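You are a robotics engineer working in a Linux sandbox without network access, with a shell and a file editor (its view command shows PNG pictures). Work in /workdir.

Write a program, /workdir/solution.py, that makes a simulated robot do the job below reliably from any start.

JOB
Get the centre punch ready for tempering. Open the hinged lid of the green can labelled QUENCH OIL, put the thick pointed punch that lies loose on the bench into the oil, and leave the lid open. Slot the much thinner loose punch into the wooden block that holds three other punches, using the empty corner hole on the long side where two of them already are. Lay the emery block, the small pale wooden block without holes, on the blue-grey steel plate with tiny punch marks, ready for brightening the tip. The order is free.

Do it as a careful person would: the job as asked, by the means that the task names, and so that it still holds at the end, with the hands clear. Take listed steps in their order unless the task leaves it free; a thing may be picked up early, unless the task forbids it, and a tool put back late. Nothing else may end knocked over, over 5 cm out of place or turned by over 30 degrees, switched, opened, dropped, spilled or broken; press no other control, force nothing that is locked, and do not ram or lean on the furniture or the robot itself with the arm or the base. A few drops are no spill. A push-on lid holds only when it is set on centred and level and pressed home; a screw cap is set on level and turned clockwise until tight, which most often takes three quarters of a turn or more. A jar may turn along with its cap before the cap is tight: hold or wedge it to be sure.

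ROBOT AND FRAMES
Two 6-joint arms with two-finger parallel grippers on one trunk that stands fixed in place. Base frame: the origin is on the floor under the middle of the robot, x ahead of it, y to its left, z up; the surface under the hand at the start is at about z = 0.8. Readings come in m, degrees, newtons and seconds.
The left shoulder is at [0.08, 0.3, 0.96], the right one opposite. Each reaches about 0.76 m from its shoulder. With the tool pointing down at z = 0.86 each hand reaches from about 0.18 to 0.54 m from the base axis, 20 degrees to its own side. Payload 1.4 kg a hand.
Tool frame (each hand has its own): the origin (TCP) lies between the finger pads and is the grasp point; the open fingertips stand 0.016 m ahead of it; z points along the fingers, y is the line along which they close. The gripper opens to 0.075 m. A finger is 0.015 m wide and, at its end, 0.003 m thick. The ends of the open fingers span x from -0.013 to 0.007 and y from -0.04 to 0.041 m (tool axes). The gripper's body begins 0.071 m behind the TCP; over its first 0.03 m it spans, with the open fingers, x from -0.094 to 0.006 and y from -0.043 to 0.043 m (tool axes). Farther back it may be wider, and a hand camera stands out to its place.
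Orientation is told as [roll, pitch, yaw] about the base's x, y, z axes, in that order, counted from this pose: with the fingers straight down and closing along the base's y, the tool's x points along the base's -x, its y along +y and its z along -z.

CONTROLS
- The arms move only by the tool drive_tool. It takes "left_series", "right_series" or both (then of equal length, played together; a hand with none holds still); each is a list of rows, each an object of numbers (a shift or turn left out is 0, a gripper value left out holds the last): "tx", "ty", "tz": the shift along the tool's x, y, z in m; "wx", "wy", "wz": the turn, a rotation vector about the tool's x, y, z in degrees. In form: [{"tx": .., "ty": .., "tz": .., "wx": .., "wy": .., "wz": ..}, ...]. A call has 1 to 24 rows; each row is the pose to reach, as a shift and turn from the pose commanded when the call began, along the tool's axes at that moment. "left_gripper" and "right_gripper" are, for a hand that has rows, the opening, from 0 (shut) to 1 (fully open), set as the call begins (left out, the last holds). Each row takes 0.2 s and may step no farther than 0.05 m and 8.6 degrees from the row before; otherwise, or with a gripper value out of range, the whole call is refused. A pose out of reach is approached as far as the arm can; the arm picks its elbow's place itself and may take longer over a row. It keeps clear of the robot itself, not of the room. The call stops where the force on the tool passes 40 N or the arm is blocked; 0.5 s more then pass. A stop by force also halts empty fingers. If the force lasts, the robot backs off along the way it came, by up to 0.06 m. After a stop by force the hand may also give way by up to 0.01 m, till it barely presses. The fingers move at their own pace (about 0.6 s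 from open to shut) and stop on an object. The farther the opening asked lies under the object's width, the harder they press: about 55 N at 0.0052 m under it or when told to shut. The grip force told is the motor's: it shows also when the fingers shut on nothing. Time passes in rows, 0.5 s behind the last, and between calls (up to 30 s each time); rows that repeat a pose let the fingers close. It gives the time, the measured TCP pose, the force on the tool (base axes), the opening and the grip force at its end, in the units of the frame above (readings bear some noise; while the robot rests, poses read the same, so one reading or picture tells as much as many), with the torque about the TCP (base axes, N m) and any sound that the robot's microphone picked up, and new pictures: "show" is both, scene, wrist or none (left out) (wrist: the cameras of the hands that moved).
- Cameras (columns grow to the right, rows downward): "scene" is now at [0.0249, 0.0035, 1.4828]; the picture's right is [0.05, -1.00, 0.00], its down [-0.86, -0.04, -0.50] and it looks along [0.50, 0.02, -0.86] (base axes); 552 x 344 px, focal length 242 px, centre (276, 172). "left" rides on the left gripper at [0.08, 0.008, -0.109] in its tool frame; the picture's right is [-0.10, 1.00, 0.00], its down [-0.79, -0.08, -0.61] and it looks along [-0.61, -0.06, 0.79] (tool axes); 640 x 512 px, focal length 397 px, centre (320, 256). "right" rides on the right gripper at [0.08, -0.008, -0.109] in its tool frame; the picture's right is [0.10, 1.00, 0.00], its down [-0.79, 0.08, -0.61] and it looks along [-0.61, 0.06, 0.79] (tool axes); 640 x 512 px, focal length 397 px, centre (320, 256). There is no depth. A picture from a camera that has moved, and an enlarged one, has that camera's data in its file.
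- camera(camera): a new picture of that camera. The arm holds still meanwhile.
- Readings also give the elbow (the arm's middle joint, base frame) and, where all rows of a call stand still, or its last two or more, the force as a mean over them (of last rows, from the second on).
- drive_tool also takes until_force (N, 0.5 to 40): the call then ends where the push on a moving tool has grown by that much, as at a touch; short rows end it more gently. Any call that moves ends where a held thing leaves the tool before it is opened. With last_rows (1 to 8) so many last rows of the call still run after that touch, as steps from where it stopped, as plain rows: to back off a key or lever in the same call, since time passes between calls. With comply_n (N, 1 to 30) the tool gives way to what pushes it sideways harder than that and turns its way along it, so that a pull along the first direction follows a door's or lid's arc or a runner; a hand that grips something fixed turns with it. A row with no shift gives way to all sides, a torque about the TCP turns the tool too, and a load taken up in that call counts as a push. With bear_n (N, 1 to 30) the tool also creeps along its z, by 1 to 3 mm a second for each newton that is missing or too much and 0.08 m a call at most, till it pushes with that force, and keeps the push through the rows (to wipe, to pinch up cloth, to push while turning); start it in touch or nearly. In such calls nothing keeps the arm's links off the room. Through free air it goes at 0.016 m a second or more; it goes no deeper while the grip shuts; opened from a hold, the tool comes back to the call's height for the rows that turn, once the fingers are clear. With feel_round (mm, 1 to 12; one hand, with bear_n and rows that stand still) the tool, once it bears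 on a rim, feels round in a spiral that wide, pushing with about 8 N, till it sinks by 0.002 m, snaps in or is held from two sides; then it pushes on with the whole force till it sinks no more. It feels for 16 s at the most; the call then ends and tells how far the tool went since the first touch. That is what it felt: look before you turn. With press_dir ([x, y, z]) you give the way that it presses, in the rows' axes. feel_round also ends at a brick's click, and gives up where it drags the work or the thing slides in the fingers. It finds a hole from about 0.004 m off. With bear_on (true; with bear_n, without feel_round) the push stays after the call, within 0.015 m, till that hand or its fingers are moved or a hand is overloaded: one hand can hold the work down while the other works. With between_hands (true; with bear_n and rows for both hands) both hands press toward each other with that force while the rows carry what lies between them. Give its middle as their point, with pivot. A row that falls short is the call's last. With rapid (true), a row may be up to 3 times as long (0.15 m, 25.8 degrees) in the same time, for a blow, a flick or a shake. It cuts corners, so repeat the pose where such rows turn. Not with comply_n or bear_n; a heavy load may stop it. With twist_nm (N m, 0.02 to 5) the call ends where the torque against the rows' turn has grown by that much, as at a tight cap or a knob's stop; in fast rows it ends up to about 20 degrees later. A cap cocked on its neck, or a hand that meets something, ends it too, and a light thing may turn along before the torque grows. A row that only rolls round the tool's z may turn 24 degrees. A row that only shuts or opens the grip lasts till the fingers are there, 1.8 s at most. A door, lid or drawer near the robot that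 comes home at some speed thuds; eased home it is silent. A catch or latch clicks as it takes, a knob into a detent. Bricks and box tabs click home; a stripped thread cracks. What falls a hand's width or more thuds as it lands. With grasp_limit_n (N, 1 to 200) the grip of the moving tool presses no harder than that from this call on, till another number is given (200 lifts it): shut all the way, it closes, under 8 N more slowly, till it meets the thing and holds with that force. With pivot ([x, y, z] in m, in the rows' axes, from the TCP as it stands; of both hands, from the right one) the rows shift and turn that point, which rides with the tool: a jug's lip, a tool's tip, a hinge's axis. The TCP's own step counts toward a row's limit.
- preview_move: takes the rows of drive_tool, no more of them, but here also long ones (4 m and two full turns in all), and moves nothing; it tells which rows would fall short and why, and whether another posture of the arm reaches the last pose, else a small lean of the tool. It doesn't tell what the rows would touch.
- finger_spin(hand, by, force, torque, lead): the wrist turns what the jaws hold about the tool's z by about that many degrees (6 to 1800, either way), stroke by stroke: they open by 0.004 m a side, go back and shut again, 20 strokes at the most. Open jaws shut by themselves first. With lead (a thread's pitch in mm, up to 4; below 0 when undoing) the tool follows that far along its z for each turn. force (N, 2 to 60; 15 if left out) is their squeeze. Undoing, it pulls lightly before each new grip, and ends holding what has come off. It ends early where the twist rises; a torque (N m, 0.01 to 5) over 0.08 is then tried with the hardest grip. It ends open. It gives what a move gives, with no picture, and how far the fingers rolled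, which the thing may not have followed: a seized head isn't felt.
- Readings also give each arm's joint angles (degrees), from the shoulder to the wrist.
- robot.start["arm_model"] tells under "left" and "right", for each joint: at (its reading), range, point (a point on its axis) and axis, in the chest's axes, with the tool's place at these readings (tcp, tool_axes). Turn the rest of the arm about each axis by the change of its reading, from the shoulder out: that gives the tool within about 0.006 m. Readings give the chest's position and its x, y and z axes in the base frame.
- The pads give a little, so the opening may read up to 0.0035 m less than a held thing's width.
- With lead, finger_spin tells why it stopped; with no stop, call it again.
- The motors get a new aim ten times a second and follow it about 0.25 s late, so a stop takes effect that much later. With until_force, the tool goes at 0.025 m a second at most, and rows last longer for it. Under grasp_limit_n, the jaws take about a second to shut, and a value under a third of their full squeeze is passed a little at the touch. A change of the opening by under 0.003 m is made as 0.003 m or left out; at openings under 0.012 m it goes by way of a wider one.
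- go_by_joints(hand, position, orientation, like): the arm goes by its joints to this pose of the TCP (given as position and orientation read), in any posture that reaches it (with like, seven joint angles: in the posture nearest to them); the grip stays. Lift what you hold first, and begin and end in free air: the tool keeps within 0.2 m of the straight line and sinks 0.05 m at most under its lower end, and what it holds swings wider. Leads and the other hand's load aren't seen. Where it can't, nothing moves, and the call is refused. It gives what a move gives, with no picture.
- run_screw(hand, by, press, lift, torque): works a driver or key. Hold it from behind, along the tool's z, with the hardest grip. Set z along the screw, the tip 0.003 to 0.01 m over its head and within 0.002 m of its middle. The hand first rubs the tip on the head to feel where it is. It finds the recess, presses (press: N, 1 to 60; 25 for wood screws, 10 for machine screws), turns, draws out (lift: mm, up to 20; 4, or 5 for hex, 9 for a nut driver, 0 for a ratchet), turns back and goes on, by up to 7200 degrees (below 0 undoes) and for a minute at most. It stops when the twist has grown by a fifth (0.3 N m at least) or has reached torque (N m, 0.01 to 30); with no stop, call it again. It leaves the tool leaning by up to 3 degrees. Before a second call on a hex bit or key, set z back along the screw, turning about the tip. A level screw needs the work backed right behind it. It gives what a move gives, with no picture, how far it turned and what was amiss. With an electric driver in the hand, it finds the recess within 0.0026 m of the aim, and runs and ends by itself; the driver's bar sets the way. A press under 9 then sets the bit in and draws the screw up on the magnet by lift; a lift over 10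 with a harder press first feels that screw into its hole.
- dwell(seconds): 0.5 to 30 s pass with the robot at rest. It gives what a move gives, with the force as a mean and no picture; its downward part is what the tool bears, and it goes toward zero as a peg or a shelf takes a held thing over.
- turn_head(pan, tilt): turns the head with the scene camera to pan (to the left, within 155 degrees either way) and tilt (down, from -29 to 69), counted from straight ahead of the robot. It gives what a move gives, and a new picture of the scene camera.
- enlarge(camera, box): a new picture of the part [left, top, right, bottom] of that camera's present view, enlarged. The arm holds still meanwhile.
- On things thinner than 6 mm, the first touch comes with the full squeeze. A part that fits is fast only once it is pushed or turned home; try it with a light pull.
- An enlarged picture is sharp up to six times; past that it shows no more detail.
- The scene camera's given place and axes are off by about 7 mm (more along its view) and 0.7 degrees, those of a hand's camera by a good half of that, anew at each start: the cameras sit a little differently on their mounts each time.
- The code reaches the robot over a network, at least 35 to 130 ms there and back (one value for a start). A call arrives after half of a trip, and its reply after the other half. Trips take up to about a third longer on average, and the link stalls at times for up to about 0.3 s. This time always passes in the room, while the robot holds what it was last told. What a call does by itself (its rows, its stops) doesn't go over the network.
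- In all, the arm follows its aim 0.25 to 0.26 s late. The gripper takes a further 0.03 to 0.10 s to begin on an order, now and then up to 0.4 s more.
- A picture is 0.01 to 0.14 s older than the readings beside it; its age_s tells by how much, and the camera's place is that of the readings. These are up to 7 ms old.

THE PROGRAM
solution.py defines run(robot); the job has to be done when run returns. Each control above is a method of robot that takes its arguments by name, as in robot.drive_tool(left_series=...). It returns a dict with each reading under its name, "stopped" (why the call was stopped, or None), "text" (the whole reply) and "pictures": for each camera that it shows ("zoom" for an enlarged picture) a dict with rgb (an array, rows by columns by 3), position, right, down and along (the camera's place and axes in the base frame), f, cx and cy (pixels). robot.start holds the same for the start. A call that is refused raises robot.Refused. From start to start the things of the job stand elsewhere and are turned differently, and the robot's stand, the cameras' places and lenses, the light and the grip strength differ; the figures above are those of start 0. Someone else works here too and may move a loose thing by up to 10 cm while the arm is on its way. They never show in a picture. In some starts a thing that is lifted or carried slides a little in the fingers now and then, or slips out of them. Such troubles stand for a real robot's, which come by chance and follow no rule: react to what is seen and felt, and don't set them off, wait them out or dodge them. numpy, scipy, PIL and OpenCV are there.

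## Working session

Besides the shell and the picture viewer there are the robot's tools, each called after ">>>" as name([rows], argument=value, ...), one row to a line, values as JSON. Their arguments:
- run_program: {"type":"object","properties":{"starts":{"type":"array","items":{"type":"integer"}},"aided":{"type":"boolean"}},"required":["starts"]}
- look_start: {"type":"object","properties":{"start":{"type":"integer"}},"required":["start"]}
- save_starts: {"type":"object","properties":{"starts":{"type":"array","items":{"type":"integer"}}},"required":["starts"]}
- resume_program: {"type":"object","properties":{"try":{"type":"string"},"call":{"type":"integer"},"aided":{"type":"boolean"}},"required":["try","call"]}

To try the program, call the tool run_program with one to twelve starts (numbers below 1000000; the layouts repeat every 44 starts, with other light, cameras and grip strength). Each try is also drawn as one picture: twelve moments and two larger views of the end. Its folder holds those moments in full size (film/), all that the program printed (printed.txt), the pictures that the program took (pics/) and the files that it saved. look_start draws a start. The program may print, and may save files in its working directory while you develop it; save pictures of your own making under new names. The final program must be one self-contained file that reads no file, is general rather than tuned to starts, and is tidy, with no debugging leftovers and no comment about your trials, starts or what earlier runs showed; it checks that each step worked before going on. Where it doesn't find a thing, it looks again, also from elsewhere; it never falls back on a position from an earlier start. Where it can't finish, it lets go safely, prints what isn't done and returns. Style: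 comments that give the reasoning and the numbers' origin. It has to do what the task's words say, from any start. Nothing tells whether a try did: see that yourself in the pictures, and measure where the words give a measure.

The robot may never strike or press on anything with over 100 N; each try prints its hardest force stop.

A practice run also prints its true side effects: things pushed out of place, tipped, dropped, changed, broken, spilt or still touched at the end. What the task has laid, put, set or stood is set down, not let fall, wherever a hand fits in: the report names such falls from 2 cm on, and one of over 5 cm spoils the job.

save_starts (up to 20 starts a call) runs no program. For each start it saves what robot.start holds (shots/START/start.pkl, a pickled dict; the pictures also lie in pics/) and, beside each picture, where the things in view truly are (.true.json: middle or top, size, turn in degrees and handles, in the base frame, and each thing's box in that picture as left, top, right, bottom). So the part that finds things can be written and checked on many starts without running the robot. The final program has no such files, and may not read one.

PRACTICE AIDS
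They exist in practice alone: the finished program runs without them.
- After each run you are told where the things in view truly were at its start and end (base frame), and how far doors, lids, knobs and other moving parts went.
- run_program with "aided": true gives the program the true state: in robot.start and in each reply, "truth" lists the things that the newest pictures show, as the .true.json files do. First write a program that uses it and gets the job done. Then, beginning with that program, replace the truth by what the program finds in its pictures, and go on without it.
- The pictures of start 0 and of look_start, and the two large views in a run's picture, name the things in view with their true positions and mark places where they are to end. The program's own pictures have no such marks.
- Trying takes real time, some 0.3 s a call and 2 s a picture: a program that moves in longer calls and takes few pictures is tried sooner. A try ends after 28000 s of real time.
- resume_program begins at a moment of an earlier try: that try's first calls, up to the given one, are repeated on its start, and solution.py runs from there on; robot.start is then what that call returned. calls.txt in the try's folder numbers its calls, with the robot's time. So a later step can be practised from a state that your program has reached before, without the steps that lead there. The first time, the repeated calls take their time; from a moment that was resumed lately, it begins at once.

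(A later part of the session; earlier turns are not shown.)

>>> run_program(starts=[47,48,49,50,51,52,53,54,55,62,68,73])

```text
start 47: the program ran to its end; ended at 404 s after 207 calls; force stops 0; side effects: none; picture: runs/025_start47/film.png
truly, at the start (base frame, m): quench can lid middle [0.627, 0.08, 0.986], turned to -0.0 degrees (shut 0.0, open 105.0); stout centre punch middle [0.372, -0.077, 0.811], turned -59.0 degrees; oil quench can middle [0.625, 0.08, 0.89], turned 98.0 degrees; medium pin punch middle [0.341, 0.214, 0.807], turned -145.0 degrees; second punch block hole top [0.438, 0.239, 0.812], turned -90.0 degrees; emery block middle [0.442, -0.273, 0.811], turned -104.0 degrees; scribed steel plate middle [0.655, -0.15, 0.806], turned -85.0 degrees; medium flat-nosed punch middle [0.48, 0.239, 0.877], turned -7.0 degrees; punch block middle [0.48, 0.26, 0.83], turned -90.0 degrees; long flat-nosed punch middle [0.522, 0.281, 0.887], turned -17.0 degrees; short flat-nosed punch middle [0.522, 0.239, 0.872], turned -18.0 degrees; abrasives drawer middle [0.47, -0.13, 0.692], slid to 0.0 (shut 0.0, open 0.33); punch drawer middle [0.47, 0.439, 0.692], slid to 0.0 (shut 0.0, open 0.33); forge gas knob middle [0.737, -0.338, 0.835], turned to 0.0 degrees (shut 0.0, open 160.0); spark button middle [0.735, -0.4, 0.833], slid to -0.0 (shut 0.0, open 0.006); wire brush middle [0.717, 0.359, 0.814], turned -86.0 degrees
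truly, at the end (base frame, m): quench can lid middle [0.555, 0.07, 1.044], turned to 99.1 degrees (shut 0.0, open 105.0); stout centre punch middle [0.637, 0.062, 0.862], turned -70.0 degrees; oil quench can middle [0.625, 0.08, 0.89], turned 98.0 degrees; medium pin punch middle [0.432, 0.236, 0.872], turned 53.0 degrees; second punch block hole top [0.438, 0.239, 0.812], turned -90.0 degrees; emery block middle [0.656, -0.151, 0.823], turned -125.0 degrees; scribed steel plate middle [0.655, -0.15, 0.806], turned -85.0 degrees; vice jaw middle [0.29, 0.825, 0.87], slid to 0.0 (shut 0.0, open 0.08)
truly, parts that move: quench can lid turns from 0 (shut) to 105 (open) degrees: -0 at the start, -0 to 99.1 on the way, 99.1 at the end; abrasives drawer slides from 0 (shut) to 330 (open) mm: 0 at the start, 0 to 0 on the way, 0 at the end; punch drawer slides from 0 (shut) to 330 (open) mm: 0 at the start, 0 to 0 on the way, 0 at the end; forge gas knob turns from 0 (shut) to 160 (open) degrees: 0 at the start, 0 to 0 on the way, 0 at the end; spark button slides from 0 (shut) to 6 (open) mm: -0 at the start, -0 to -0 on the way, -0 at the end; vice jaw slides from 0 (shut) to 80 (open) mm: 0 at the start, 0 to 0 on the way, 0 at the end; vice screw bar turns from 0 (shut) to 200 (open) degrees: 0 at the start, 0 to 0 on the way, 0 at the end; forge door turns from 0 (shut) to 110 (open) degrees: 0 at the start, 0 to 0 on the way, 0 at the end
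The job is done.

start 48: the program ran to its end; ended at 435 s after 228 calls; force stops 0; side effects: none; picture: runs/025_start48/film.png
truly, at the start (base frame, m): quench can lid middle [0.607, 0.054, 0.986], turned to -0.0 degrees (shut 0.0, open 105.0); stout centre punch middle [0.356, -0.081, 0.811], turned -170.0 degrees; oil quench can middle [0.605, 0.053, 0.89], turned 110.0 degrees; medium pin punch middle [0.433, 0.164, 0.807], turned 14.0 degrees; second punch block hole top [0.438, 0.239, 0.812], turned -90.0 degrees; emery block middle [0.378, -0.294, 0.811], turned -135.0 degrees; scribed steel plate middle [0.625, -0.1, 0.806], turned -148.0 degrees; medium flat-nosed punch middle [0.48, 0.239, 0.877], turned -7.0 degrees; punch block middle [0.48, 0.26, 0.83], turned -90.0 degrees; long flat-nosed punch middle [0.522, 0.281, 0.887], turned -17.0 degrees; short flat-nosed punch middle [0.522, 0.239, 0.872], turned -18.0 degrees; abrasives drawer middle [0.47, -0.13, 0.692], slid to 0.0 (shut 0.0, open 0.33); punch drawer middle [0.47, 0.439, 0.692], slid to 0.0 (shut 0.0, open 0.33); forge gas knob middle [0.737, -0.338, 0.835], turned to 0.0 degrees (shut 0.0, open 160.0); wire brush middle [0.717, 0.359, 0.814], turned -86.0 degrees; rusty steel plate middle [0.71, -0.585, 0.805], turned -2.0 degrees
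truly, at the end (base frame, m): quench can lid middle [0.533, 0.026, 1.042], turned to 105.0 degrees (shut 0.0, open 105.0); stout centre punch middle [0.605, 0.055, 0.842], turned 110.0 degrees; oil quench can middle [0.605, 0.053, 0.89], turned 110.0 degrees; medium pin punch middle [0.432, 0.237, 0.872], turned 56.0 degrees; second punch block hole top [0.438, 0.239, 0.812], turned -90.0 degrees; emery block middle [0.625, -0.101, 0.823], turned -149.0 degrees; scribed steel plate middle [0.625, -0.1, 0.806], turned -148.0 degrees; vice jaw middle [0.29, 0.825, 0.87], slid to 0.0 (shut 0.0, open 0.08)
truly, parts that move: quench can lid turns from 0 (shut) to 105 (open) degrees: -0 at the start, -0 to 105 on the way, 105 at the end; abrasives drawer slides from 0 (shut) to 330 (open) mm: 0 at the start, 0 to 0 on the way, 0 at the end; punch drawer slides from 0 (shut) to 330 (open) mm: 0 at the start, 0 to 0 on the way, 0 at the end; forge gas knob turns from 0 (shut) to 160 (open) degrees: 0 at the start, 0 to 0 on the way, 0 at the end; forge door turns from 0 (shut) to 110 (open) degrees: 0 at the start, 0 to 0 on the way, 0 at the end; vice jaw slides from 0 (shut) to 80 (open) mm: 0 at the start, 0 to 0 on the way, 0 at the end; bench grinder wheels turns from 0 (shut) to 180 (open) degrees: 0 at the start, 0 to 0 on the way, 0 at the end; bench grinder switch turns from -7 (shut) to 7 (open) degrees: -7 at the start, -7 to -7 on the way, -7 at the end
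The job is done.

start 49: the program ran to its end; ended at 389 s after 202 calls; force stops 0; side effects: none; picture: runs/025_start49/film.png
truly, at the start (base frame, m): quench can lid middle [0.596, 0.097, 0.986], turned to -0.0 degrees (shut 0.0, open 105.0); stout centre punch middle [0.338, -0.067, 0.811], turned -64.0 degrees; oil quench can middle [0.594, 0.098, 0.89], turned 75.0 degrees; medium pin punch middle [0.359, 0.192, 0.807], turned -110.0 degrees; second punch block hole top [0.438, 0.289, 0.812], turned -90.0 degrees; emery block middle [0.502, -0.215, 0.811], turned 153.0 degrees; scribed steel plate middle [0.676, -0.076, 0.806], turned -78.0 degrees; medium flat-nosed punch middle [0.48, 0.289, 0.877], turned -7.0 degrees; punch block middle [0.48, 0.31, 0.83], turned -90.0 degrees; short flat-nosed punch middle [0.522, 0.289, 0.872], turned -18.0 degrees; long flat-nosed punch middle [0.522, 0.331, 0.887], turned -17.0 degrees; punch drawer middle [0.47, 0.489, 0.692], slid to 0.0 (shut 0.0, open 0.33); abrasives drawer middle [0.47, -0.08, 0.692], slid to 0.0 (shut 0.0, open 0.33); wire brush middle [0.717, 0.409, 0.814], turned -86.0 degrees; forge gas knob middle [0.737, -0.288, 0.835], turned to 0.0 degrees (shut 0.0, open 160.0); rusty steel plate middle [0.71, -0.535, 0.805], turned -2.0 degrees
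truly, at the end (base frame, m): quench can lid middle [0.52, 0.119, 1.042], turned to 105.0 degrees (shut 0.0, open 105.0); oil quench can middle [0.594, 0.098, 0.89], turned 75.0 degrees; medium pin punch middle [0.435, 0.291, 0.872], turned 35.0 degrees; emery block middle [0.673, -0.074, 0.823], turned -128.0 degrees; scribed steel plate middle [0.676, -0.076, 0.806], turned -78.0 degrees
truly, parts that move: quench can lid turns from 0 (shut) to 105 (open) degrees: -0 at the start, -0 to 105 on the way, 105 at the end; punch drawer slides from 0 (shut) to 330 (open) mm: 0 at the start, 0 to 0 on the way, 0 at the end; abrasives drawer slides from 0 (shut) to 330 (open) mm: 0 at the start, 0 to 0 on the way, 0 at the end; forge gas knob turns from 0 (shut) to 160 (open) degrees: 0 at the start, 0 to 0 on the way, 0 at the end; forge door turns from 0 (shut) to 110 (open) degrees: 0 at the start, 0 to 0 on the way, 0 at the end; spark button slides from 0 (shut) to 6 (open) mm: -0 at the start, -0 to -0 on the way, -0 at the end; bench grinder switch turns from -7 (shut) to 7 (open) degrees: -7 at the start, -7 to -7 on the way, -7 at the end; vice jaw slides from 0 (shut) to 80 (open) mm: 0 at the start, 0 to 0 on the way, 0 at the end
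The job is done.

start 50: the program ran to its end; ended at 365 s after 184 calls; force stops 0; side effects: none; picture: runs/025_start50/film.png
truly, at the start (base frame, m): quench can lid middle [0.55, -0.043, 0.986], turned to -0.0 degrees (shut 0.0, open 105.0); stout centre punch middle [0.432, -0.197, 0.811], turned 130.0 degrees; oil quench can middle [0.549, -0.045, 0.89], turned 158.0 degrees; medium pin punch middle [0.421, -0.012, 0.807], turned -119.0 degrees; second punch block hole top [0.538, 0.089, 0.812], turned -90.0 degrees; emery block middle [0.452, -0.351, 0.811], turned 52.0 degrees; scribed steel plate middle [0.742, -0.164, 0.806], turned -170.0 degrees; abrasives drawer middle [0.57, -0.28, 0.692], slid to 0.0 (shut 0.0, open 0.33); punch drawer middle [0.57, 0.289, 0.692], slid to 0.0 (shut 0.0, open 0.33); punch block middle [0.58, 0.11, 0.83], turned -90.0 degrees; medium flat-nosed punch middle [0.58, 0.089, 0.877], turned -7.0 degrees; long flat-nosed punch middle [0.622, 0.131, 0.887], turned -17.0 degrees; short flat-nosed punch middle [0.622, 0.089, 0.872], turned -18.0 degrees; felt wax pad middle [0.68, 0.54, 0.813]; beeswax tin middle [0.75, 0.45, 0.811], turned -90.0 degrees; wire brush middle [0.817, 0.209, 0.814], turned -86.0 degrees
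truly, at the end (base frame, m): quench can lid middle [0.52, -0.117, 1.042], turned to 105.0 degrees (shut 0.0, open 105.0); oil quench can middle [0.549, -0.045, 0.89], turned 158.0 degrees; medium pin punch middle [0.53, 0.091, 0.871], turned 159.0 degrees; second punch block hole top [0.538, 0.089, 0.812], turned -90.0 degrees; emery block middle [0.74, -0.167, 0.823], turned 10.0 degrees; scribed steel plate middle [0.742, -0.164, 0.806], turned -170.0 degrees; vice screw bar middle [0.315, 0.675, 0.846], turned to 0.0 degrees (shut 0.0, open 200.0); vice jaw middle [0.39, 0.675, 0.87], slid to 0.0 (shut 0.0, open 0.08)
truly, parts that move: quench can lid turns from 0 (shut) to 105 (open) degrees: -0 at the start, -0 to 105 on the way, 105 at the end; abrasives drawer slides from 0 (shut) to 330 (open) mm: 0 at the start, 0 to 0 on the way, 0 at the end; punch drawer slides from 0 (shut) to 330 (open) mm: 0 at the start, 0 to 0 on the way, 0 at the end; vice screw bar turns from 0 (shut) to 200 (open) degrees: 0 at the start, 0 to 0 on the way, 0 at the end; vice jaw slides from 0 (shut) to 80 (open) mm: 0 at the start, 0 to 0 on the way, 0 at the end; forge gas knob turns from 0 (shut) to 160 (open) degrees: 0 at the start, 0 to 0 on the way, 0 at the end; spark button slides from 0 (shut) to 6 (open) mm: -0 at the start, -0 to -0 on the way, -0 at the end; forge door turns from 0 (shut) to 110 (open) degrees: 0 at the start, 0 to 0 on the way, 0 at the end
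The job is done.

start 51: the program ran to its end; ended at 362 s after 198 calls; force stops 0; side effects: none; picture: runs/025_start51/film.png
truly, at the start (base frame, m): quench can lid middle [0.738, 0.072, 0.986], turned to -0.0 degrees (shut 0.0, open 105.0); stout centre punch middle [0.443, -0.084, 0.811], turned -26.0 degrees; oil quench can middle [0.738, 0.074, 0.89], turned -3.0 degrees; medium pin punch middle [0.505, 0.061, 0.807], turned -116.0 degrees; second punch block hole top [0.538, 0.239, 0.812], turned -90.0 degrees; emery block middle [0.633, -0.273, 0.811], turned -37.0 degrees; scribed steel plate middle [0.642, -0.087, 0.806], turned -175.0 degrees; medium flat-nosed punch middle [0.58, 0.239, 0.877], turned -7.0 degrees; punch block middle [0.58, 0.26, 0.83], turned -90.0 degrees; long flat-nosed punch middle [0.622, 0.281, 0.887], turned -17.0 degrees; short flat-nosed punch middle [0.622, 0.239, 0.872], turned -18.0 degrees; punch drawer middle [0.57, 0.439, 0.692], slid to 0.0 (shut 0.0, open 0.33); abrasives drawer middle [0.57, -0.13, 0.692], slid to 0.0 (shut 0.0, open 0.33); wire brush middle [0.817, 0.359, 0.814], turned -86.0 degrees; forge gas knob middle [0.837, -0.338, 0.835], turned to 0.0 degrees (shut 0.0, open 160.0)
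truly, at the end (base frame, m): quench can lid middle [0.742, 0.151, 1.042], turned to 105.0 degrees (shut 0.0, open 105.0); oil quench can middle [0.738, 0.074, 0.89], turned -3.0 degrees; medium pin punch middle [0.535, 0.236, 0.872], turned 116.0 degrees; second punch block hole top [0.538, 0.239, 0.812], turned -90.0 degrees; emery block middle [0.64, -0.087, 0.823], turned 5.0 degrees; scribed steel plate middle [0.642, -0.087, 0.806], turned -175.0 degrees; vice screw bar middle [0.315, 0.825, 0.846], turned to 0.0 degrees (shut 0.0, open 200.0); vice jaw middle [0.39, 0.825, 0.87], slid to 0.0 (shut 0.0, open 0.08)
truly, parts that move: quench can lid turns from 0 (shut) to 105 (open) degrees: -0 at the start, -0 to 105 on the way, 105 at the end; punch drawer slides from 0 (shut) to 330 (open) mm: 0 at the start, 0 to 0 on the way, 0 at the end; abrasives drawer slides from 0 (shut) to 330 (open) mm: 0 at the start, 0 to 0 on the way, 0 at the end; forge gas knob turns from 0 (shut) to 160 (open) degrees: 0 at the start, 0 to 0 on the way, 0 at the end; vice screw bar turns from 0 (shut) to 200 (open) degrees: 0 at the start, 0 to 0 on the way, 0 at the end; vice jaw slides from 0 (shut) to 80 (open) mm: 0 at the start, 0 to 0 on the way, 0 at the end; forge door turns from 0 (shut) to 110 (open) degrees: 0 at the start, 0 to 0 on the way, 0 at the end; spark button slides from 0 (shut) to 6 (open) mm: -0 at the start, -0 to -0 on the way, -0 at the end
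The job is done.

start 52: the program ran to its end; ended at 403 s after 214 calls; force stops 0; side effects: none; picture: runs/025_start52/film.png
truly, at the start (base frame, m): quench can lid middle [0.533, 0.118, 0.986], turned to -0.0 degrees (shut 0.0, open 105.0); stout centre punch middle [0.33, -0.117, 0.811], turned 83.0 degrees; oil quench can middle [0.531, 0.118, 0.89], turned 76.0 degrees; medium pin punch middle [0.315, 0.12, 0.807], turned 103.0 degrees; second punch block hole top [0.438, 0.289, 0.812], turned -90.0 degrees; emery block middle [0.427, -0.047, 0.811], turned 179.0 degrees; scribed steel plate middle [0.652, -0.117, 0.806], turned 121.0 degrees; medium flat-nosed punch middle [0.48, 0.289, 0.877], turned -7.0 degrees; punch block middle [0.48, 0.31, 0.83], turned -90.0 degrees; short flat-nosed punch middle [0.522, 0.289, 0.872], turned -18.0 degrees; long flat-nosed punch middle [0.522, 0.331, 0.887], turned -17.0 degrees; punch drawer middle [0.47, 0.489, 0.692], slid to 0.0 (shut 0.0, open 0.33); abrasives drawer middle [0.47, -0.08, 0.692], slid to 0.0 (shut 0.0, open 0.33); wire brush middle [0.717, 0.409, 0.814], turned -86.0 degrees; forge gas knob middle [0.737, -0.288, 0.835], turned to 0.0 degrees (shut 0.0, open 160.0); rusty steel plate middle [0.71, -0.535, 0.805], turned -2.0 degrees
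truly, at the end (base frame, m): quench can lid middle [0.456, 0.136, 1.042], turned to 105.0 degrees (shut 0.0, open 105.0); stout centre punch middle [0.531, 0.12, 0.866], turned -51.0 degrees; oil quench can middle [0.531, 0.118, 0.89], turned 76.0 degrees; medium pin punch middle [0.437, 0.287, 0.872], turned 98.0 degrees; second punch block hole top [0.438, 0.289, 0.812], turned -90.0 degrees; emery block middle [0.651, -0.115, 0.823], turned 170.0 degrees; scribed steel plate middle [0.652, -0.117, 0.806], turned 121.0 degrees
truly, parts that move: quench can lid turns from 0 (shut) to 105 (open) degrees: -0 at the start, -0 to 105 on the way, 105 at the end; punch drawer slides from 0 (shut) to 330 (open) mm: 0 at the start, 0 to 0 on the way, 0 at the end; abrasives drawer slides from 0 (shut) to 330 (open) mm: 0 at the start, 0 to 0 on the way, 0 at the end; forge gas knob turns from 0 (shut) to 160 (open) degrees: 0 at the start, 0 to 0 on the way, 0 at the end; forge door turns from 0 (shut) to 110 (open) degrees: 0 at the start, 0 to 0 on the way, 0 at the end; vice jaw slides from 0 (shut) to 80 (open) mm: 0 at the start, 0 to 0 on the way, 0 at the end; bench grinder switch turns from -7 (shut) to 7 (open) degrees: -7 at the start, -7 to -7 on the way, -7 at the end; bench grinder wheels turns from 0 (shut) to 180 (open) degrees: 0 at the start, 0 to 0 on the way, 0 at the end
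Looking again: the emery block is not where it was
The job is done.

start 53: the program ran to its end; ended at 361 s after 192 calls; force stops 0; side effects: none; picture: runs/025_start53/film.png
truly, at the start (base frame, m): quench can lid middle [0.617, 0.106, 0.986], turned to -0.0 degrees (shut 0.0, open 105.0); stout centre punch middle [0.404, -0.08, 0.811], turned -11.0 degrees; oil quench can middle [0.615, 0.107, 0.89], turned 51.0 degrees; medium pin punch middle [0.379, 0.073, 0.807], turned 94.0 degrees; second punch block hole top [0.438, 0.239, 0.812], turned -90.0 degrees; emery block middle [0.518, -0.266, 0.811], turned 27.0 degrees; scribed steel plate middle [0.532, -0.041, 0.806], turned -92.0 degrees; medium flat-nosed punch middle [0.48, 0.239, 0.877], turned -7.0 degrees; punch block middle [0.48, 0.26, 0.83], turned -90.0 degrees; long flat-nosed punch middle [0.522, 0.281, 0.887], turned -17.0 degrees; short flat-nosed punch middle [0.522, 0.239, 0.872], turned -18.0 degrees; abrasives drawer middle [0.47, -0.13, 0.692], slid to 0.0 (shut 0.0, open 0.33); punch drawer middle [0.47, 0.439, 0.692], slid to 0.0 (shut 0.0, open 0.33); forge gas knob middle [0.737, -0.338, 0.835], turned to 0.0 degrees (shut 0.0, open 160.0); wire brush middle [0.717, 0.359, 0.814], turned -86.0 degrees; rusty steel plate middle [0.71, -0.585, 0.805], turned -2.0 degrees
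truly, at the end (base frame, m): quench can lid middle [0.555, 0.156, 1.042], turned to 105.0 degrees (shut 0.0, open 105.0); stout centre punch middle [0.614, 0.108, 0.866], turned -72.0 degrees; oil quench can middle [0.615, 0.107, 0.89], turned 51.0 degrees; medium pin punch middle [0.433, 0.233, 0.872], turned 107.0 degrees; second punch block hole top [0.438, 0.239, 0.812], turned -90.0 degrees; emery block middle [0.532, -0.042, 0.823], turned 88.0 degrees; scribed steel plate middle [0.532, -0.041, 0.806], turned -92.0 degrees
truly, parts that move: quench can lid turns from 0 (shut) to 105 (open) degrees: -0 at the start, -0 to 105 on the way, 105 at the end; abrasives drawer slides from 0 (shut) to 330 (open) mm: 0 at the start, 0 to 0 on the way, 0 at the end; punch drawer slides from 0 (shut) to 330 (open) mm: 0 at the start, 0 to 0 on the way, 0 at the end; forge gas knob turns from 0 (shut) to 160 (open) degrees: 0 at the start, 0 to 0 on the way, 0 at the end; forge door turns from 0 (shut) to 110 (open) degrees: 0 at the start, 0 to 0 on the way, 0 at the end; spark button slides from 0 (shut) to 6 (open) mm: -0 at the start, -0 to -0 on the way, -0 at the end; bench grinder switch turns from -7 (shut) to 7 (open) degrees: -7 at the start, -7 to -7 on the way, -7 at the end; vice jaw slides from 0 (shut) to 80 (open) mm: 0 at the start, 0 to 0 on the way, 0 at the end
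The job is done.

start 54: the program ran to its end; ended at 431 s after 208 calls; force stops 0; side effects: none; picture: runs/025_start54/film.png
truly, at the start (base frame, m): quench can lid middle [0.6, 0.02, 0.986], turned to -0.0 degrees (shut 0.0, open 105.0); stout centre punch middle [0.552, -0.12, 0.811], turned -142.0 degrees; oil quench can middle [0.6, 0.018, 0.89], turned 171.0 degrees; medium pin punch middle [0.443, 0.076, 0.807], turned 161.0 degrees; second punch block hole top [0.538, 0.189, 0.812], turned -90.0 degrees; emery block middle [0.569, -0.334, 0.811], turned 49.0 degrees; scribed steel plate middle [0.759, -0.092, 0.806], turned 7.0 degrees; punch block middle [0.58, 0.21, 0.83], turned -90.0 degrees; medium flat-nosed punch middle [0.58, 0.189, 0.877], turned -7.0 degrees; long flat-nosed punch middle [0.622, 0.231, 0.887], turned -17.0 degrees; short flat-nosed punch middle [0.622, 0.189, 0.872], turned -18.0 degrees; punch drawer middle [0.57, 0.389, 0.692], slid to 0.0 (shut 0.0, open 0.33); abrasives drawer middle [0.57, -0.18, 0.692], slid to 0.0 (shut 0.0, open 0.33); wire brush middle [0.817, 0.309, 0.814], turned -86.0 degrees
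truly, at the end (base frame, m): quench can lid middle [0.588, -0.058, 1.042], turned to 105.0 degrees (shut 0.0, open 105.0); stout centre punch middle [0.619, 0.026, 0.861], turned -167.0 degrees; oil quench can middle [0.6, 0.018, 0.89], turned 171.0 degrees; medium pin punch middle [0.529, 0.18, 0.87], turned -136.0 degrees; second punch block hole top [0.538, 0.189, 0.812], turned -90.0 degrees; emery block middle [0.764, -0.091, 0.823], turned 17.0 degrees; scribed steel plate middle [0.759, -0.092, 0.806], turned 7.0 degrees; vice screw bar middle [0.315, 0.775, 0.846], turned to 0.0 degrees (shut 0.0, open 200.0); vice jaw middle [0.39, 0.775, 0.87], slid to 0.0 (shut 0.0, open 0.08)
truly, parts that move: quench can lid turns from 0 (shut) to 105 (open) degrees: -0 at the start, -0 to 105 on the way, 105 at the end; punch drawer slides from 0 (shut) to 330 (open) mm: 0 at the start, 0 to 0 on the way, 0 at the end; abrasives drawer slides from 0 (shut) to 330 (open) mm: 0 at the start, 0 to 0 on the way, 0 at the end; vice screw bar turns from 0 (shut) to 200 (open) degrees: 0 at the start, 0 to 0 on the way, 0 at the end; vice jaw slides from 0 (shut) to 80 (open) mm: 0 at the start, 0 to 0 on the way, 0 at the end; bench grinder switch turns from -7 (shut) to 7 (open) degrees: -7 at the start, -7 to -7 on the way, -7 at the end; forge gas knob turns from 0 (shut) to 160 (open) degrees: 0 at the start, 0 to 0 on the way, 0 at the end; spark button slides from 0 (shut) to 6 (open) mm: -0 at the start, -0 to -0 on the way, -0 at the end
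The job is done.

start 55: the program ran to its end; ended at 385 s after 200 calls; force stops 0; side effects: none; picture: runs/025_start55/film.png
truly, at the start (base frame, m): quench can lid middle [0.6, 0.042, 0.986], turned to -0.0 degrees (shut 0.0, open 105.0); stout centre punch middle [0.381, -0.149, 0.811], turned -109.0 degrees; oil quench can middle [0.598, 0.043, 0.89], turned 53.0 degrees; medium pin punch middle [0.387, 0.072, 0.807], turned 178.0 degrees; second punch block hole top [0.488, 0.189, 0.812], turned -90.0 degrees; emery block middle [0.586, -0.309, 0.811], turned 107.0 degrees; scribed steel plate middle [0.715, -0.238, 0.806], turned -97.0 degrees; punch block middle [0.53, 0.21, 0.83], turned -90.0 degrees; medium flat-nosed punch middle [0.53, 0.189, 0.877], turned -7.0 degrees; long flat-nosed punch middle [0.572, 0.231, 0.887], turned -17.0 degrees; short flat-nosed punch middle [0.572, 0.189, 0.872], turned -18.0 degrees; punch drawer middle [0.52, 0.389, 0.692], slid to 0.0 (shut 0.0, open 0.33); abrasives drawer middle [0.52, -0.18, 0.692], slid to 0.0 (shut 0.0, open 0.33); wire brush middle [0.767, 0.309, 0.814], turned -86.0 degrees; beeswax tin middle [0.7, 0.55, 0.811], turned -90.0 degrees; forge gas knob middle [0.787, -0.388, 0.835], turned to 0.0 degrees (shut 0.0, open 160.0)
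truly, at the end (base frame, m): quench can lid middle [0.537, 0.09, 1.042], turned to 105.0 degrees (shut 0.0, open 105.0); oil quench can middle [0.598, 0.043, 0.89], turned 53.0 degrees; medium pin punch middle [0.48, 0.18, 0.872], turned -121.0 degrees; second punch block hole top [0.488, 0.189, 0.812], turned -90.0 degrees; emery block middle [0.71, -0.24, 0.823], turned -136.0 degrees; scribed steel plate middle [0.715, -0.238, 0.806], turned -97.0 degrees; vice screw bar middle [0.265, 0.775, 0.846], turned to 0.0 degrees (shut 0.0, open 200.0); vice jaw middle [0.34, 0.775, 0.87], slid to 0.0 (shut 0.0, open 0.08)
truly, parts that move: quench can lid turns from 0 (shut) to 105 (open) degrees: -0 at the start, -0 to 105 on the way, 105 at the end; punch drawer slides from 0 (shut) to 330 (open) mm: 0 at the start, 0 to 0 on the way, 0 at the end; abrasives drawer slides from 0 (shut) to 330 (open) mm: 0 at the start, 0 to 0 on the way, 0 at the end; forge gas knob turns from 0 (shut) to 160 (open) degrees: 0 at the start, 0 to 0 on the way, 0 at the end; vice screw bar turns from 0 (shut) to 200 (open) degrees: 0 at the start, 0 to 0 on the way, 0 at the end; vice jaw slides from 0 (shut) to 80 (open) mm: 0 at the start, 0 to 0 on the way, 0 at the end; forge door turns from 0 (shut) to 110 (open) degrees: 0 at the start, 0 to 0 on the way, 0 at the end; spark button slides from 0 (shut) to 6 (open) mm: -0 at the start, -0 to -0 on the way, -0 at the end
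The job is done.

start 62: the program ran to its end; ended at 424 s after 236 calls; force stops 0; side effects: none; picture: runs/025_start62/film.png
truly, at the start (base frame, m): quench can lid middle [0.608, 0.103, 0.986], turned to -0.0 degrees (shut 0.0, open 105.0); stout centre punch middle [0.4, 0.006, 0.811], turned -59.0 degrees; oil quench can middle [0.61, 0.103, 0.89], turned -90.0 degrees; medium pin punch middle [0.393, 0.242, 0.807], turned 26.0 degrees; second punch block hole top [0.488, 0.239, 0.812], turned -90.0 degrees; emery block middle [0.388, -0.218, 0.811], turned 130.0 degrees; scribed steel plate middle [0.736, -0.172, 0.806], turned 34.0 degrees; medium flat-nosed punch middle [0.53, 0.239, 0.877], turned -7.0 degrees; punch block middle [0.53, 0.26, 0.83], turned -90.0 degrees; long flat-nosed punch middle [0.572, 0.281, 0.887], turned -17.0 degrees; short flat-nosed punch middle [0.572, 0.239, 0.872], turned -18.0 degrees; punch drawer middle [0.52, 0.439, 0.692], slid to 0.0 (shut 0.0, open 0.33); abrasives drawer middle [0.52, -0.13, 0.692], slid to 0.0 (shut 0.0, open 0.33); wire brush middle [0.767, 0.359, 0.814], turned -86.0 degrees; forge gas knob middle [0.787, -0.338, 0.835], turned to 0.0 degrees (shut 0.0, open 160.0)
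truly, at the end (base frame, m): quench can lid middle [0.687, 0.104, 1.042], turned to 105.0 degrees (shut 0.0, open 105.0); oil quench can middle [0.61, 0.103, 0.89], turned -90.0 degrees; medium pin punch middle [0.483, 0.239, 0.872], turned 54.0 degrees; second punch block hole top [0.488, 0.239, 0.812], turned -90.0 degrees; emery block middle [0.742, -0.168, 0.823], turned -156.0 degrees; scribed steel plate middle [0.736, -0.172, 0.806], turned 34.0 degrees; vice screw bar middle [0.265, 0.825, 0.846], turned to 0.0 degrees (shut 0.0, open 200.0); vice jaw middle [0.34, 0.825, 0.87], slid to 0.0 (shut 0.0, open 0.08)
truly, parts that move: quench can lid turns from 0 (shut) to 105 (open) degrees: -0 at the start, -0 to 105 on the way, 105 at the end; punch drawer slides from 0 (shut) to 330 (open) mm: 0 at the start, 0 to 0 on the way, 0 at the end; abrasives drawer slides from 0 (shut) to 330 (open) mm: 0 at the start, 0 to 0 on the way, 0 at the end; forge gas knob turns from 0 (shut) to 160 (open) degrees: 0 at the start, 0 to 0 on the way, 0 at the end; vice screw bar turns from 0 (shut) to 200 (open) degrees: 0 at the start, 0 to 0 on the way, 0 at the end; vice jaw slides from 0 (shut) to 80 (open) mm: 0 at the start, 0 to 0 on the way, 0 at the end; forge door turns from 0 (shut) to 110 (open) degrees: 0 at the start, 0 to 0 on the way, 0 at the end; spark button slides from 0 (shut) to 6 (open) mm: -0 at the start, -0 to -0 on the way, -0 at the end
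Looking again: the emery block is not where it was
The job is done.

start 68: the program ran to its end; ended at 354 s after 191 calls; force stops 0; side effects: none; picture: runs/025_start68/film.png
truly, at the start (base frame, m): quench can lid middle [0.627, 0.111, 0.986], turned to -0.0 degrees (shut 0.0, open 105.0); stout centre punch middle [0.33, -0.093, 0.811], turned 178.0 degrees; oil quench can middle [0.629, 0.111, 0.89], turned -102.0 degrees; medium pin punch middle [0.332, 0.214, 0.807], turned 95.0 degrees; second punch block hole top [0.438, 0.289, 0.812], turned -90.0 degrees; emery block middle [0.468, -0.106, 0.811], turned -7.0 degrees; scribed steel plate middle [0.609, -0.168, 0.806], turned 72.0 degrees; medium flat-nosed punch middle [0.48, 0.289, 0.877], turned -7.0 degrees; punch block middle [0.48, 0.31, 0.83], turned -90.0 degrees; short flat-nosed punch middle [0.522, 0.289, 0.872], turned -18.0 degrees; long flat-nosed punch middle [0.522, 0.331, 0.887], turned -17.0 degrees; punch drawer middle [0.47, 0.489, 0.692], slid to 0.0 (shut 0.0, open 0.33); abrasives drawer middle [0.47, -0.08, 0.692], slid to 0.0 (shut 0.0, open 0.33); wire brush middle [0.717, 0.409, 0.814], turned -86.0 degrees; forge gas knob middle [0.737, -0.288, 0.835], turned to 0.0 degrees (shut 0.0, open 160.0); forge door middle [0.808, -0.345, 0.982], turned to 0.0 degrees (shut 0.0, open 110.0)
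truly, at the end (base frame, m): quench can lid middle [0.705, 0.095, 1.042], turned to 105.0 degrees (shut 0.0, open 105.0); oil quench can middle [0.629, 0.111, 0.89], turned -102.0 degrees; medium pin punch middle [0.433, 0.293, 0.872], turned 17.0 degrees; second punch block hole top [0.438, 0.289, 0.812], turned -90.0 degrees; emery block middle [0.608, -0.167, 0.823], turned 62.0 degrees; scribed steel plate middle [0.609, -0.168, 0.806], turned 72.0 degrees; vice jaw middle [0.29, 0.875, 0.87], slid to 0.0 (shut 0.0, open 0.08)
truly, parts that move: quench can lid turns from 0 (shut) to 105 (open) degrees: -0 at the start, -0 to 105 on the way, 105 at the end; punch drawer slides from 0 (shut) to 330 (open) mm: 0 at the start, 0 to 0 on the way, 0 at the end; abrasives drawer slides from 0 (shut) to 330 (open) mm: 0 at the start, 0 to 0 on the way, 0 at the end; forge gas knob turns from 0 (shut) to 160 (open) degrees: 0 at the start, 0 to 0 on the way, 0 at the end; forge door turns from 0 (shut) to 110 (open) degrees: 0 at the start, 0 to 0 on the way, 0 at the end; vice jaw slides from 0 (shut) to 80 (open) mm: 0 at the start, 0 to 0 on the way, 0 at the end; spark button slides from 0 (shut) to 6 (open) mm: -0 at the start, -0 to -0 on the way, -0 at the end; bench grinder switch turns from -7 (shut) to 7 (open) degrees: -7 at the start, -7 to -7 on the way, -7 at the end
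The job is done.

start 73: the program ran to its end; ended at 369 s after 196 calls; force stops 0; side effects: none; picture: runs/025_start73/film.png
truly, at the start (base frame, m): quench can lid middle [0.604, 0.034, 0.986], turned to -0.0 degrees (shut 0.0, open 105.0); stout centre punch middle [0.431, -0.023, 0.811], turned -75.0 degrees; oil quench can middle [0.606, 0.034, 0.89], turned -78.0 degrees; medium pin punch middle [0.344, 0.213, 0.807], turned 69.0 degrees; second punch block hole top [0.438, 0.239, 0.812], turned -90.0 degrees; emery block middle [0.32, -0.12, 0.811], turned -74.0 degrees; scribed steel plate middle [0.625, -0.181, 0.806], turned 112.0 degrees; medium flat-nosed punch middle [0.48, 0.239, 0.877], turned -7.0 degrees; punch block middle [0.48, 0.26, 0.83], turned -90.0 degrees; long flat-nosed punch middle [0.522, 0.281, 0.887], turned -17.0 degrees; short flat-nosed punch middle [0.522, 0.239, 0.872], turned -18.0 degrees; abrasives drawer middle [0.47, -0.13, 0.692], slid to 0.0 (shut 0.0, open 0.33); punch drawer middle [0.47, 0.439, 0.692], slid to 0.0 (shut 0.0, open 0.33); forge gas knob middle [0.737, -0.338, 0.835], turned to 0.0 degrees (shut 0.0, open 160.0); spark button middle [0.735, -0.4, 0.833], slid to -0.0 (shut 0.0, open 0.006); wire brush middle [0.717, 0.359, 0.814], turned -86.0 degrees
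truly, at the end (base frame, m): quench can lid middle [0.682, 0.05, 1.042], turned to 105.0 degrees (shut 0.0, open 105.0); stout centre punch middle [0.603, 0.032, 0.843], turned -98.0 degrees; oil quench can middle [0.606, 0.034, 0.89], turned -78.0 degrees; medium pin punch middle [0.433, 0.235, 0.872], turned 117.0 degrees; second punch block hole top [0.438, 0.239, 0.812], turned -90.0 degrees; emery block middle [0.623, -0.182, 0.823], turned 131.0 degrees; scribed steel plate middle [0.625, -0.181, 0.806], turned 112.0 degrees
truly, parts that move: quench can lid turns from 0 (shut) to 105 (open) degrees: -0 at the start, -0 to 105 on the way, 105 at the end; abrasives drawer slides from 0 (shut) to 330 (open) mm: 0 at the start, 0 to 0 on the way, 0 at the end; punch drawer slides from 0 (shut) to 330 (open) mm: 0 at the start, 0 to 0 on the way, 0 at the end; forge gas knob turns from 0 (shut) to 160 (open) degrees: 0 at the start, 0 to 0 on the way, 0 at the end; spark button slides from 0 (shut) to 6 (open) mm: -0 at the start, -0 to -0 on the way, -0 at the end; vice jaw slides from 0 (shut) to 80 (open) mm: 0 at the start, 0 to 0 on the way, 0 at the end; forge door turns from 0 (shut) to 110 (open) degrees: 0 at the start, 0 to 0 on the way, 0 at the end; vice screw bar turns from 0 (shut) to 200 (open) degrees: 0 at the start, 0 to 0 on the way, 0 at the end
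The job is done.
```

```bash
cd /workdir; ls runs | tail -20; cmp solution.py dev/final_v1.py && echo same; ls runs/025_start54 runs/025_start54/film
```

```text
022_start43
023_start0
024_start1
024_start16
024_start26
024_start32
024_start39
024_start42
025_start47
025_start48
025_start49
025_start50
025_start51
025_start52
025_start53
025_start54
025_start55
025_start62
025_start68
025_start73
same
runs/025_start54:
calls.txt
film
film.png
pics
printed.txt
solution.py

runs/025_start54/film:
00_0s.png
01_19s.png
02_45s.png
03_69s.png
04_96s.png
05_131s.png
06_165s.png
07_205s.png
08_248s.png
09_298s.png
10_383s.png
11_431s.png
```

View /workdir/runs/025_start54/film.png

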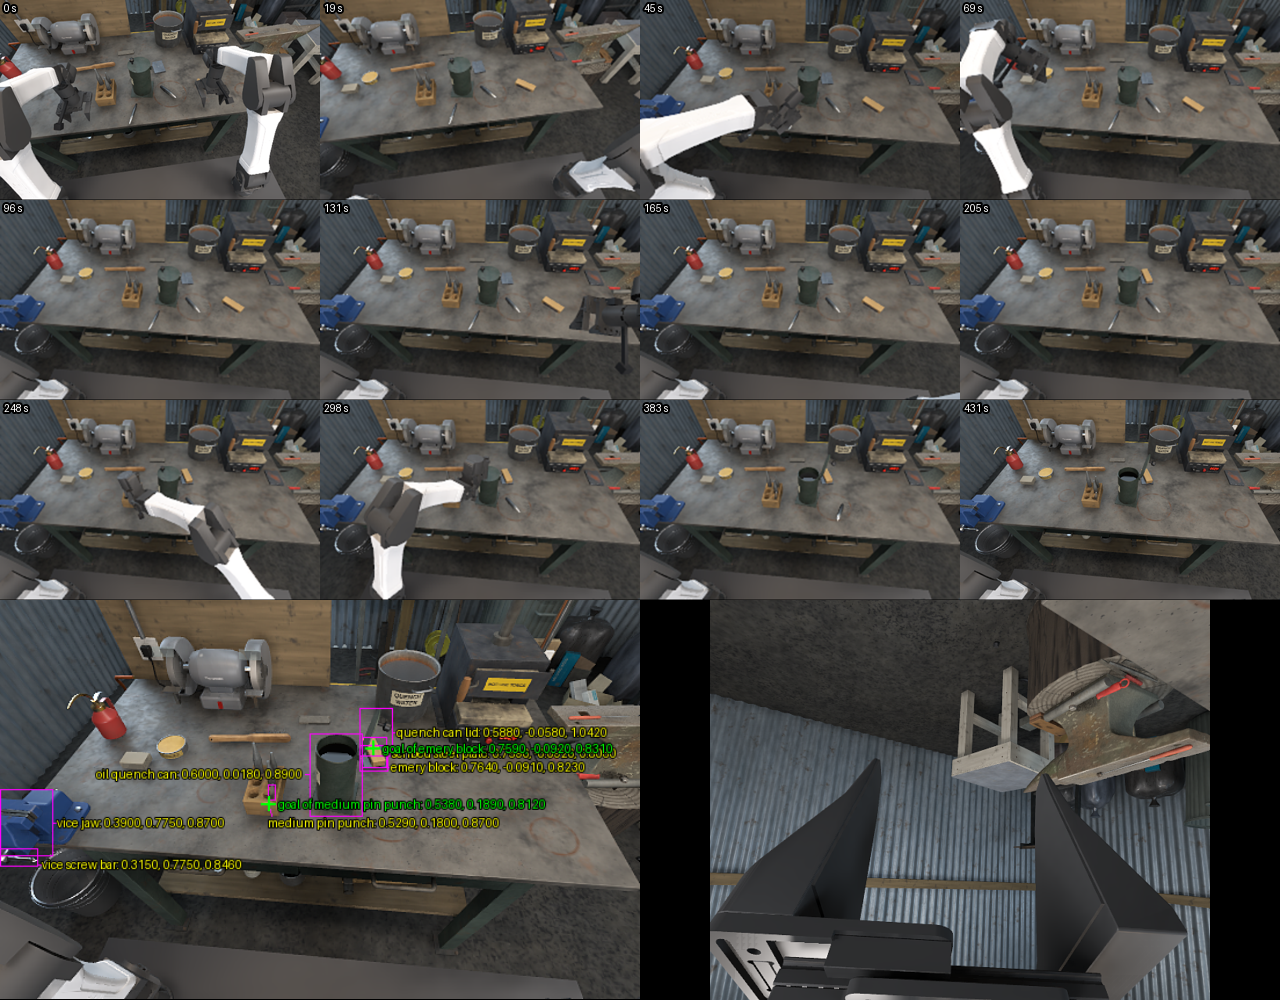

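View /workdir/runs/025_start49/film.png

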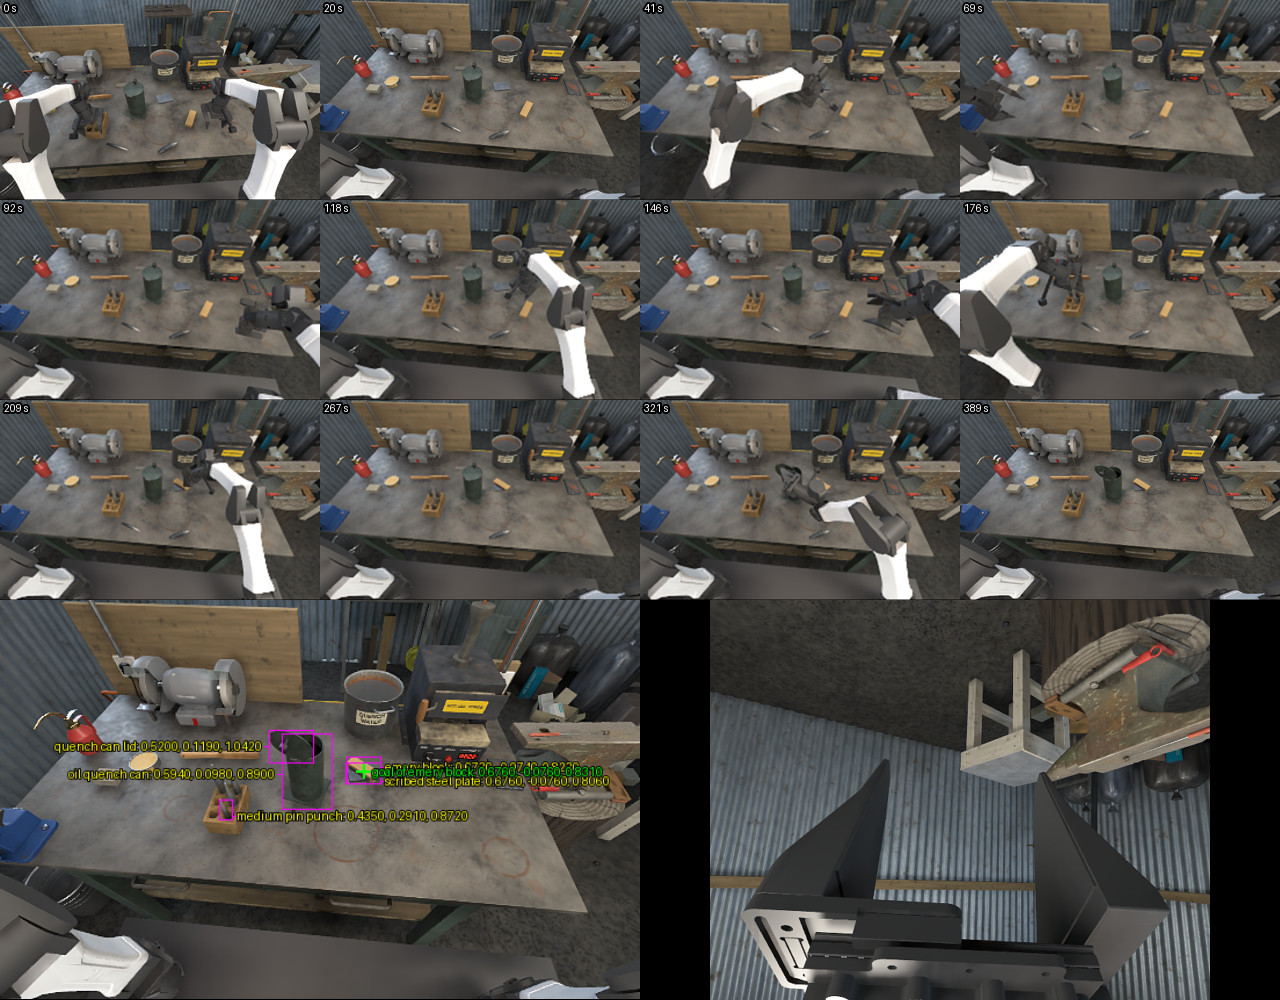

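```bash
cd /workdir/runs; for s in 49 54 55; do echo "== $s"; cat 025_start$s/printed.txt | cut -c1-600; ls 025_start$s/pics | grep -c png; tail -25 025_start$s/calls.txt | cut -c1-160; done
```

```text
== 49
The job is done.
90
178 353.9 s camera
179 356.6 s drive_tool
180 358.4 s drive_tool
181 358.5 s camera
182 360.4 s drive_tool
183 361.4 s drive_tool
184 363.6 s drive_tool
185 369.5 s drive_tool
186 372.5 s drive_tool
187 375.5 s drive_tool
188 376.5 s drive_tool
189 378.7 s drive_tool
190 384.1 s drive_tool
191 385.9 s drive_tool
192 386.9 s drive_tool
193 387.7 s go_by_joints
194 387.8 s enlarge
195 387.9 s enlarge
196 388.0 s enlarge
197 388.1 s enlarge
198 388.2 s enlarge
199 388.3 s enlarge
200 388.4 s enlarge
201 388.5 s enlarge
202 388.6 s enlarge
== 54
The job is done.
80
184 388.0 s camera
185 390.3 s drive_tool
186 392.3 s drive_tool
187 394.0 s drive_tool
188 395.6 s drive_tool
189 397.2 s drive_tool
190 397.3 s camera
191 399.4 s drive_tool
192 400.4 s drive_tool
193 402.7 s drive_tool
194 408.9 s drive_tool
195 413.3 s drive_tool
196 416.1 s drive_tool
197 417.1 s drive_tool
198 419.4 s drive_tool
199 425.5 s drive_tool
200 428.1 s drive_tool
201 429.1 s drive_tool
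202 430.0 s go_by_joints
203 430.1 s enlarge
204 430.2 s enlarge
205 430.4 s enlarge
206 430.5 s enlarge
207 430.6 s enlarge
208 430.8 s enlarge
== 55
The job is done.
88
176 351.1 s camera
177 354.0 s drive_tool
178 355.8 s drive_tool
179 355.9 s camera
180 357.7 s drive_tool
181 359.2 s drive_tool
182 361.4 s drive_tool
183 367.3 s drive_tool
184 369.1 s drive_tool
185 372.1 s drive_tool
186 373.1 s drive_tool
187 375.3 s drive_tool
188 380.8 s drive_tool
189 382.2 s drive_tool
190 383.2 s drive_tool
191 384.1 s go_by_joints
192 384.2 s enlarge
193 384.3 s enlarge
194 384.4 s enlarge
195 384.5 s enlarge
196 384.6 s enlarge
197 384.7 s enlarge
198 384.8 s enlarge
199 384.9 s enlarge
200 385.0 s enlarge
```

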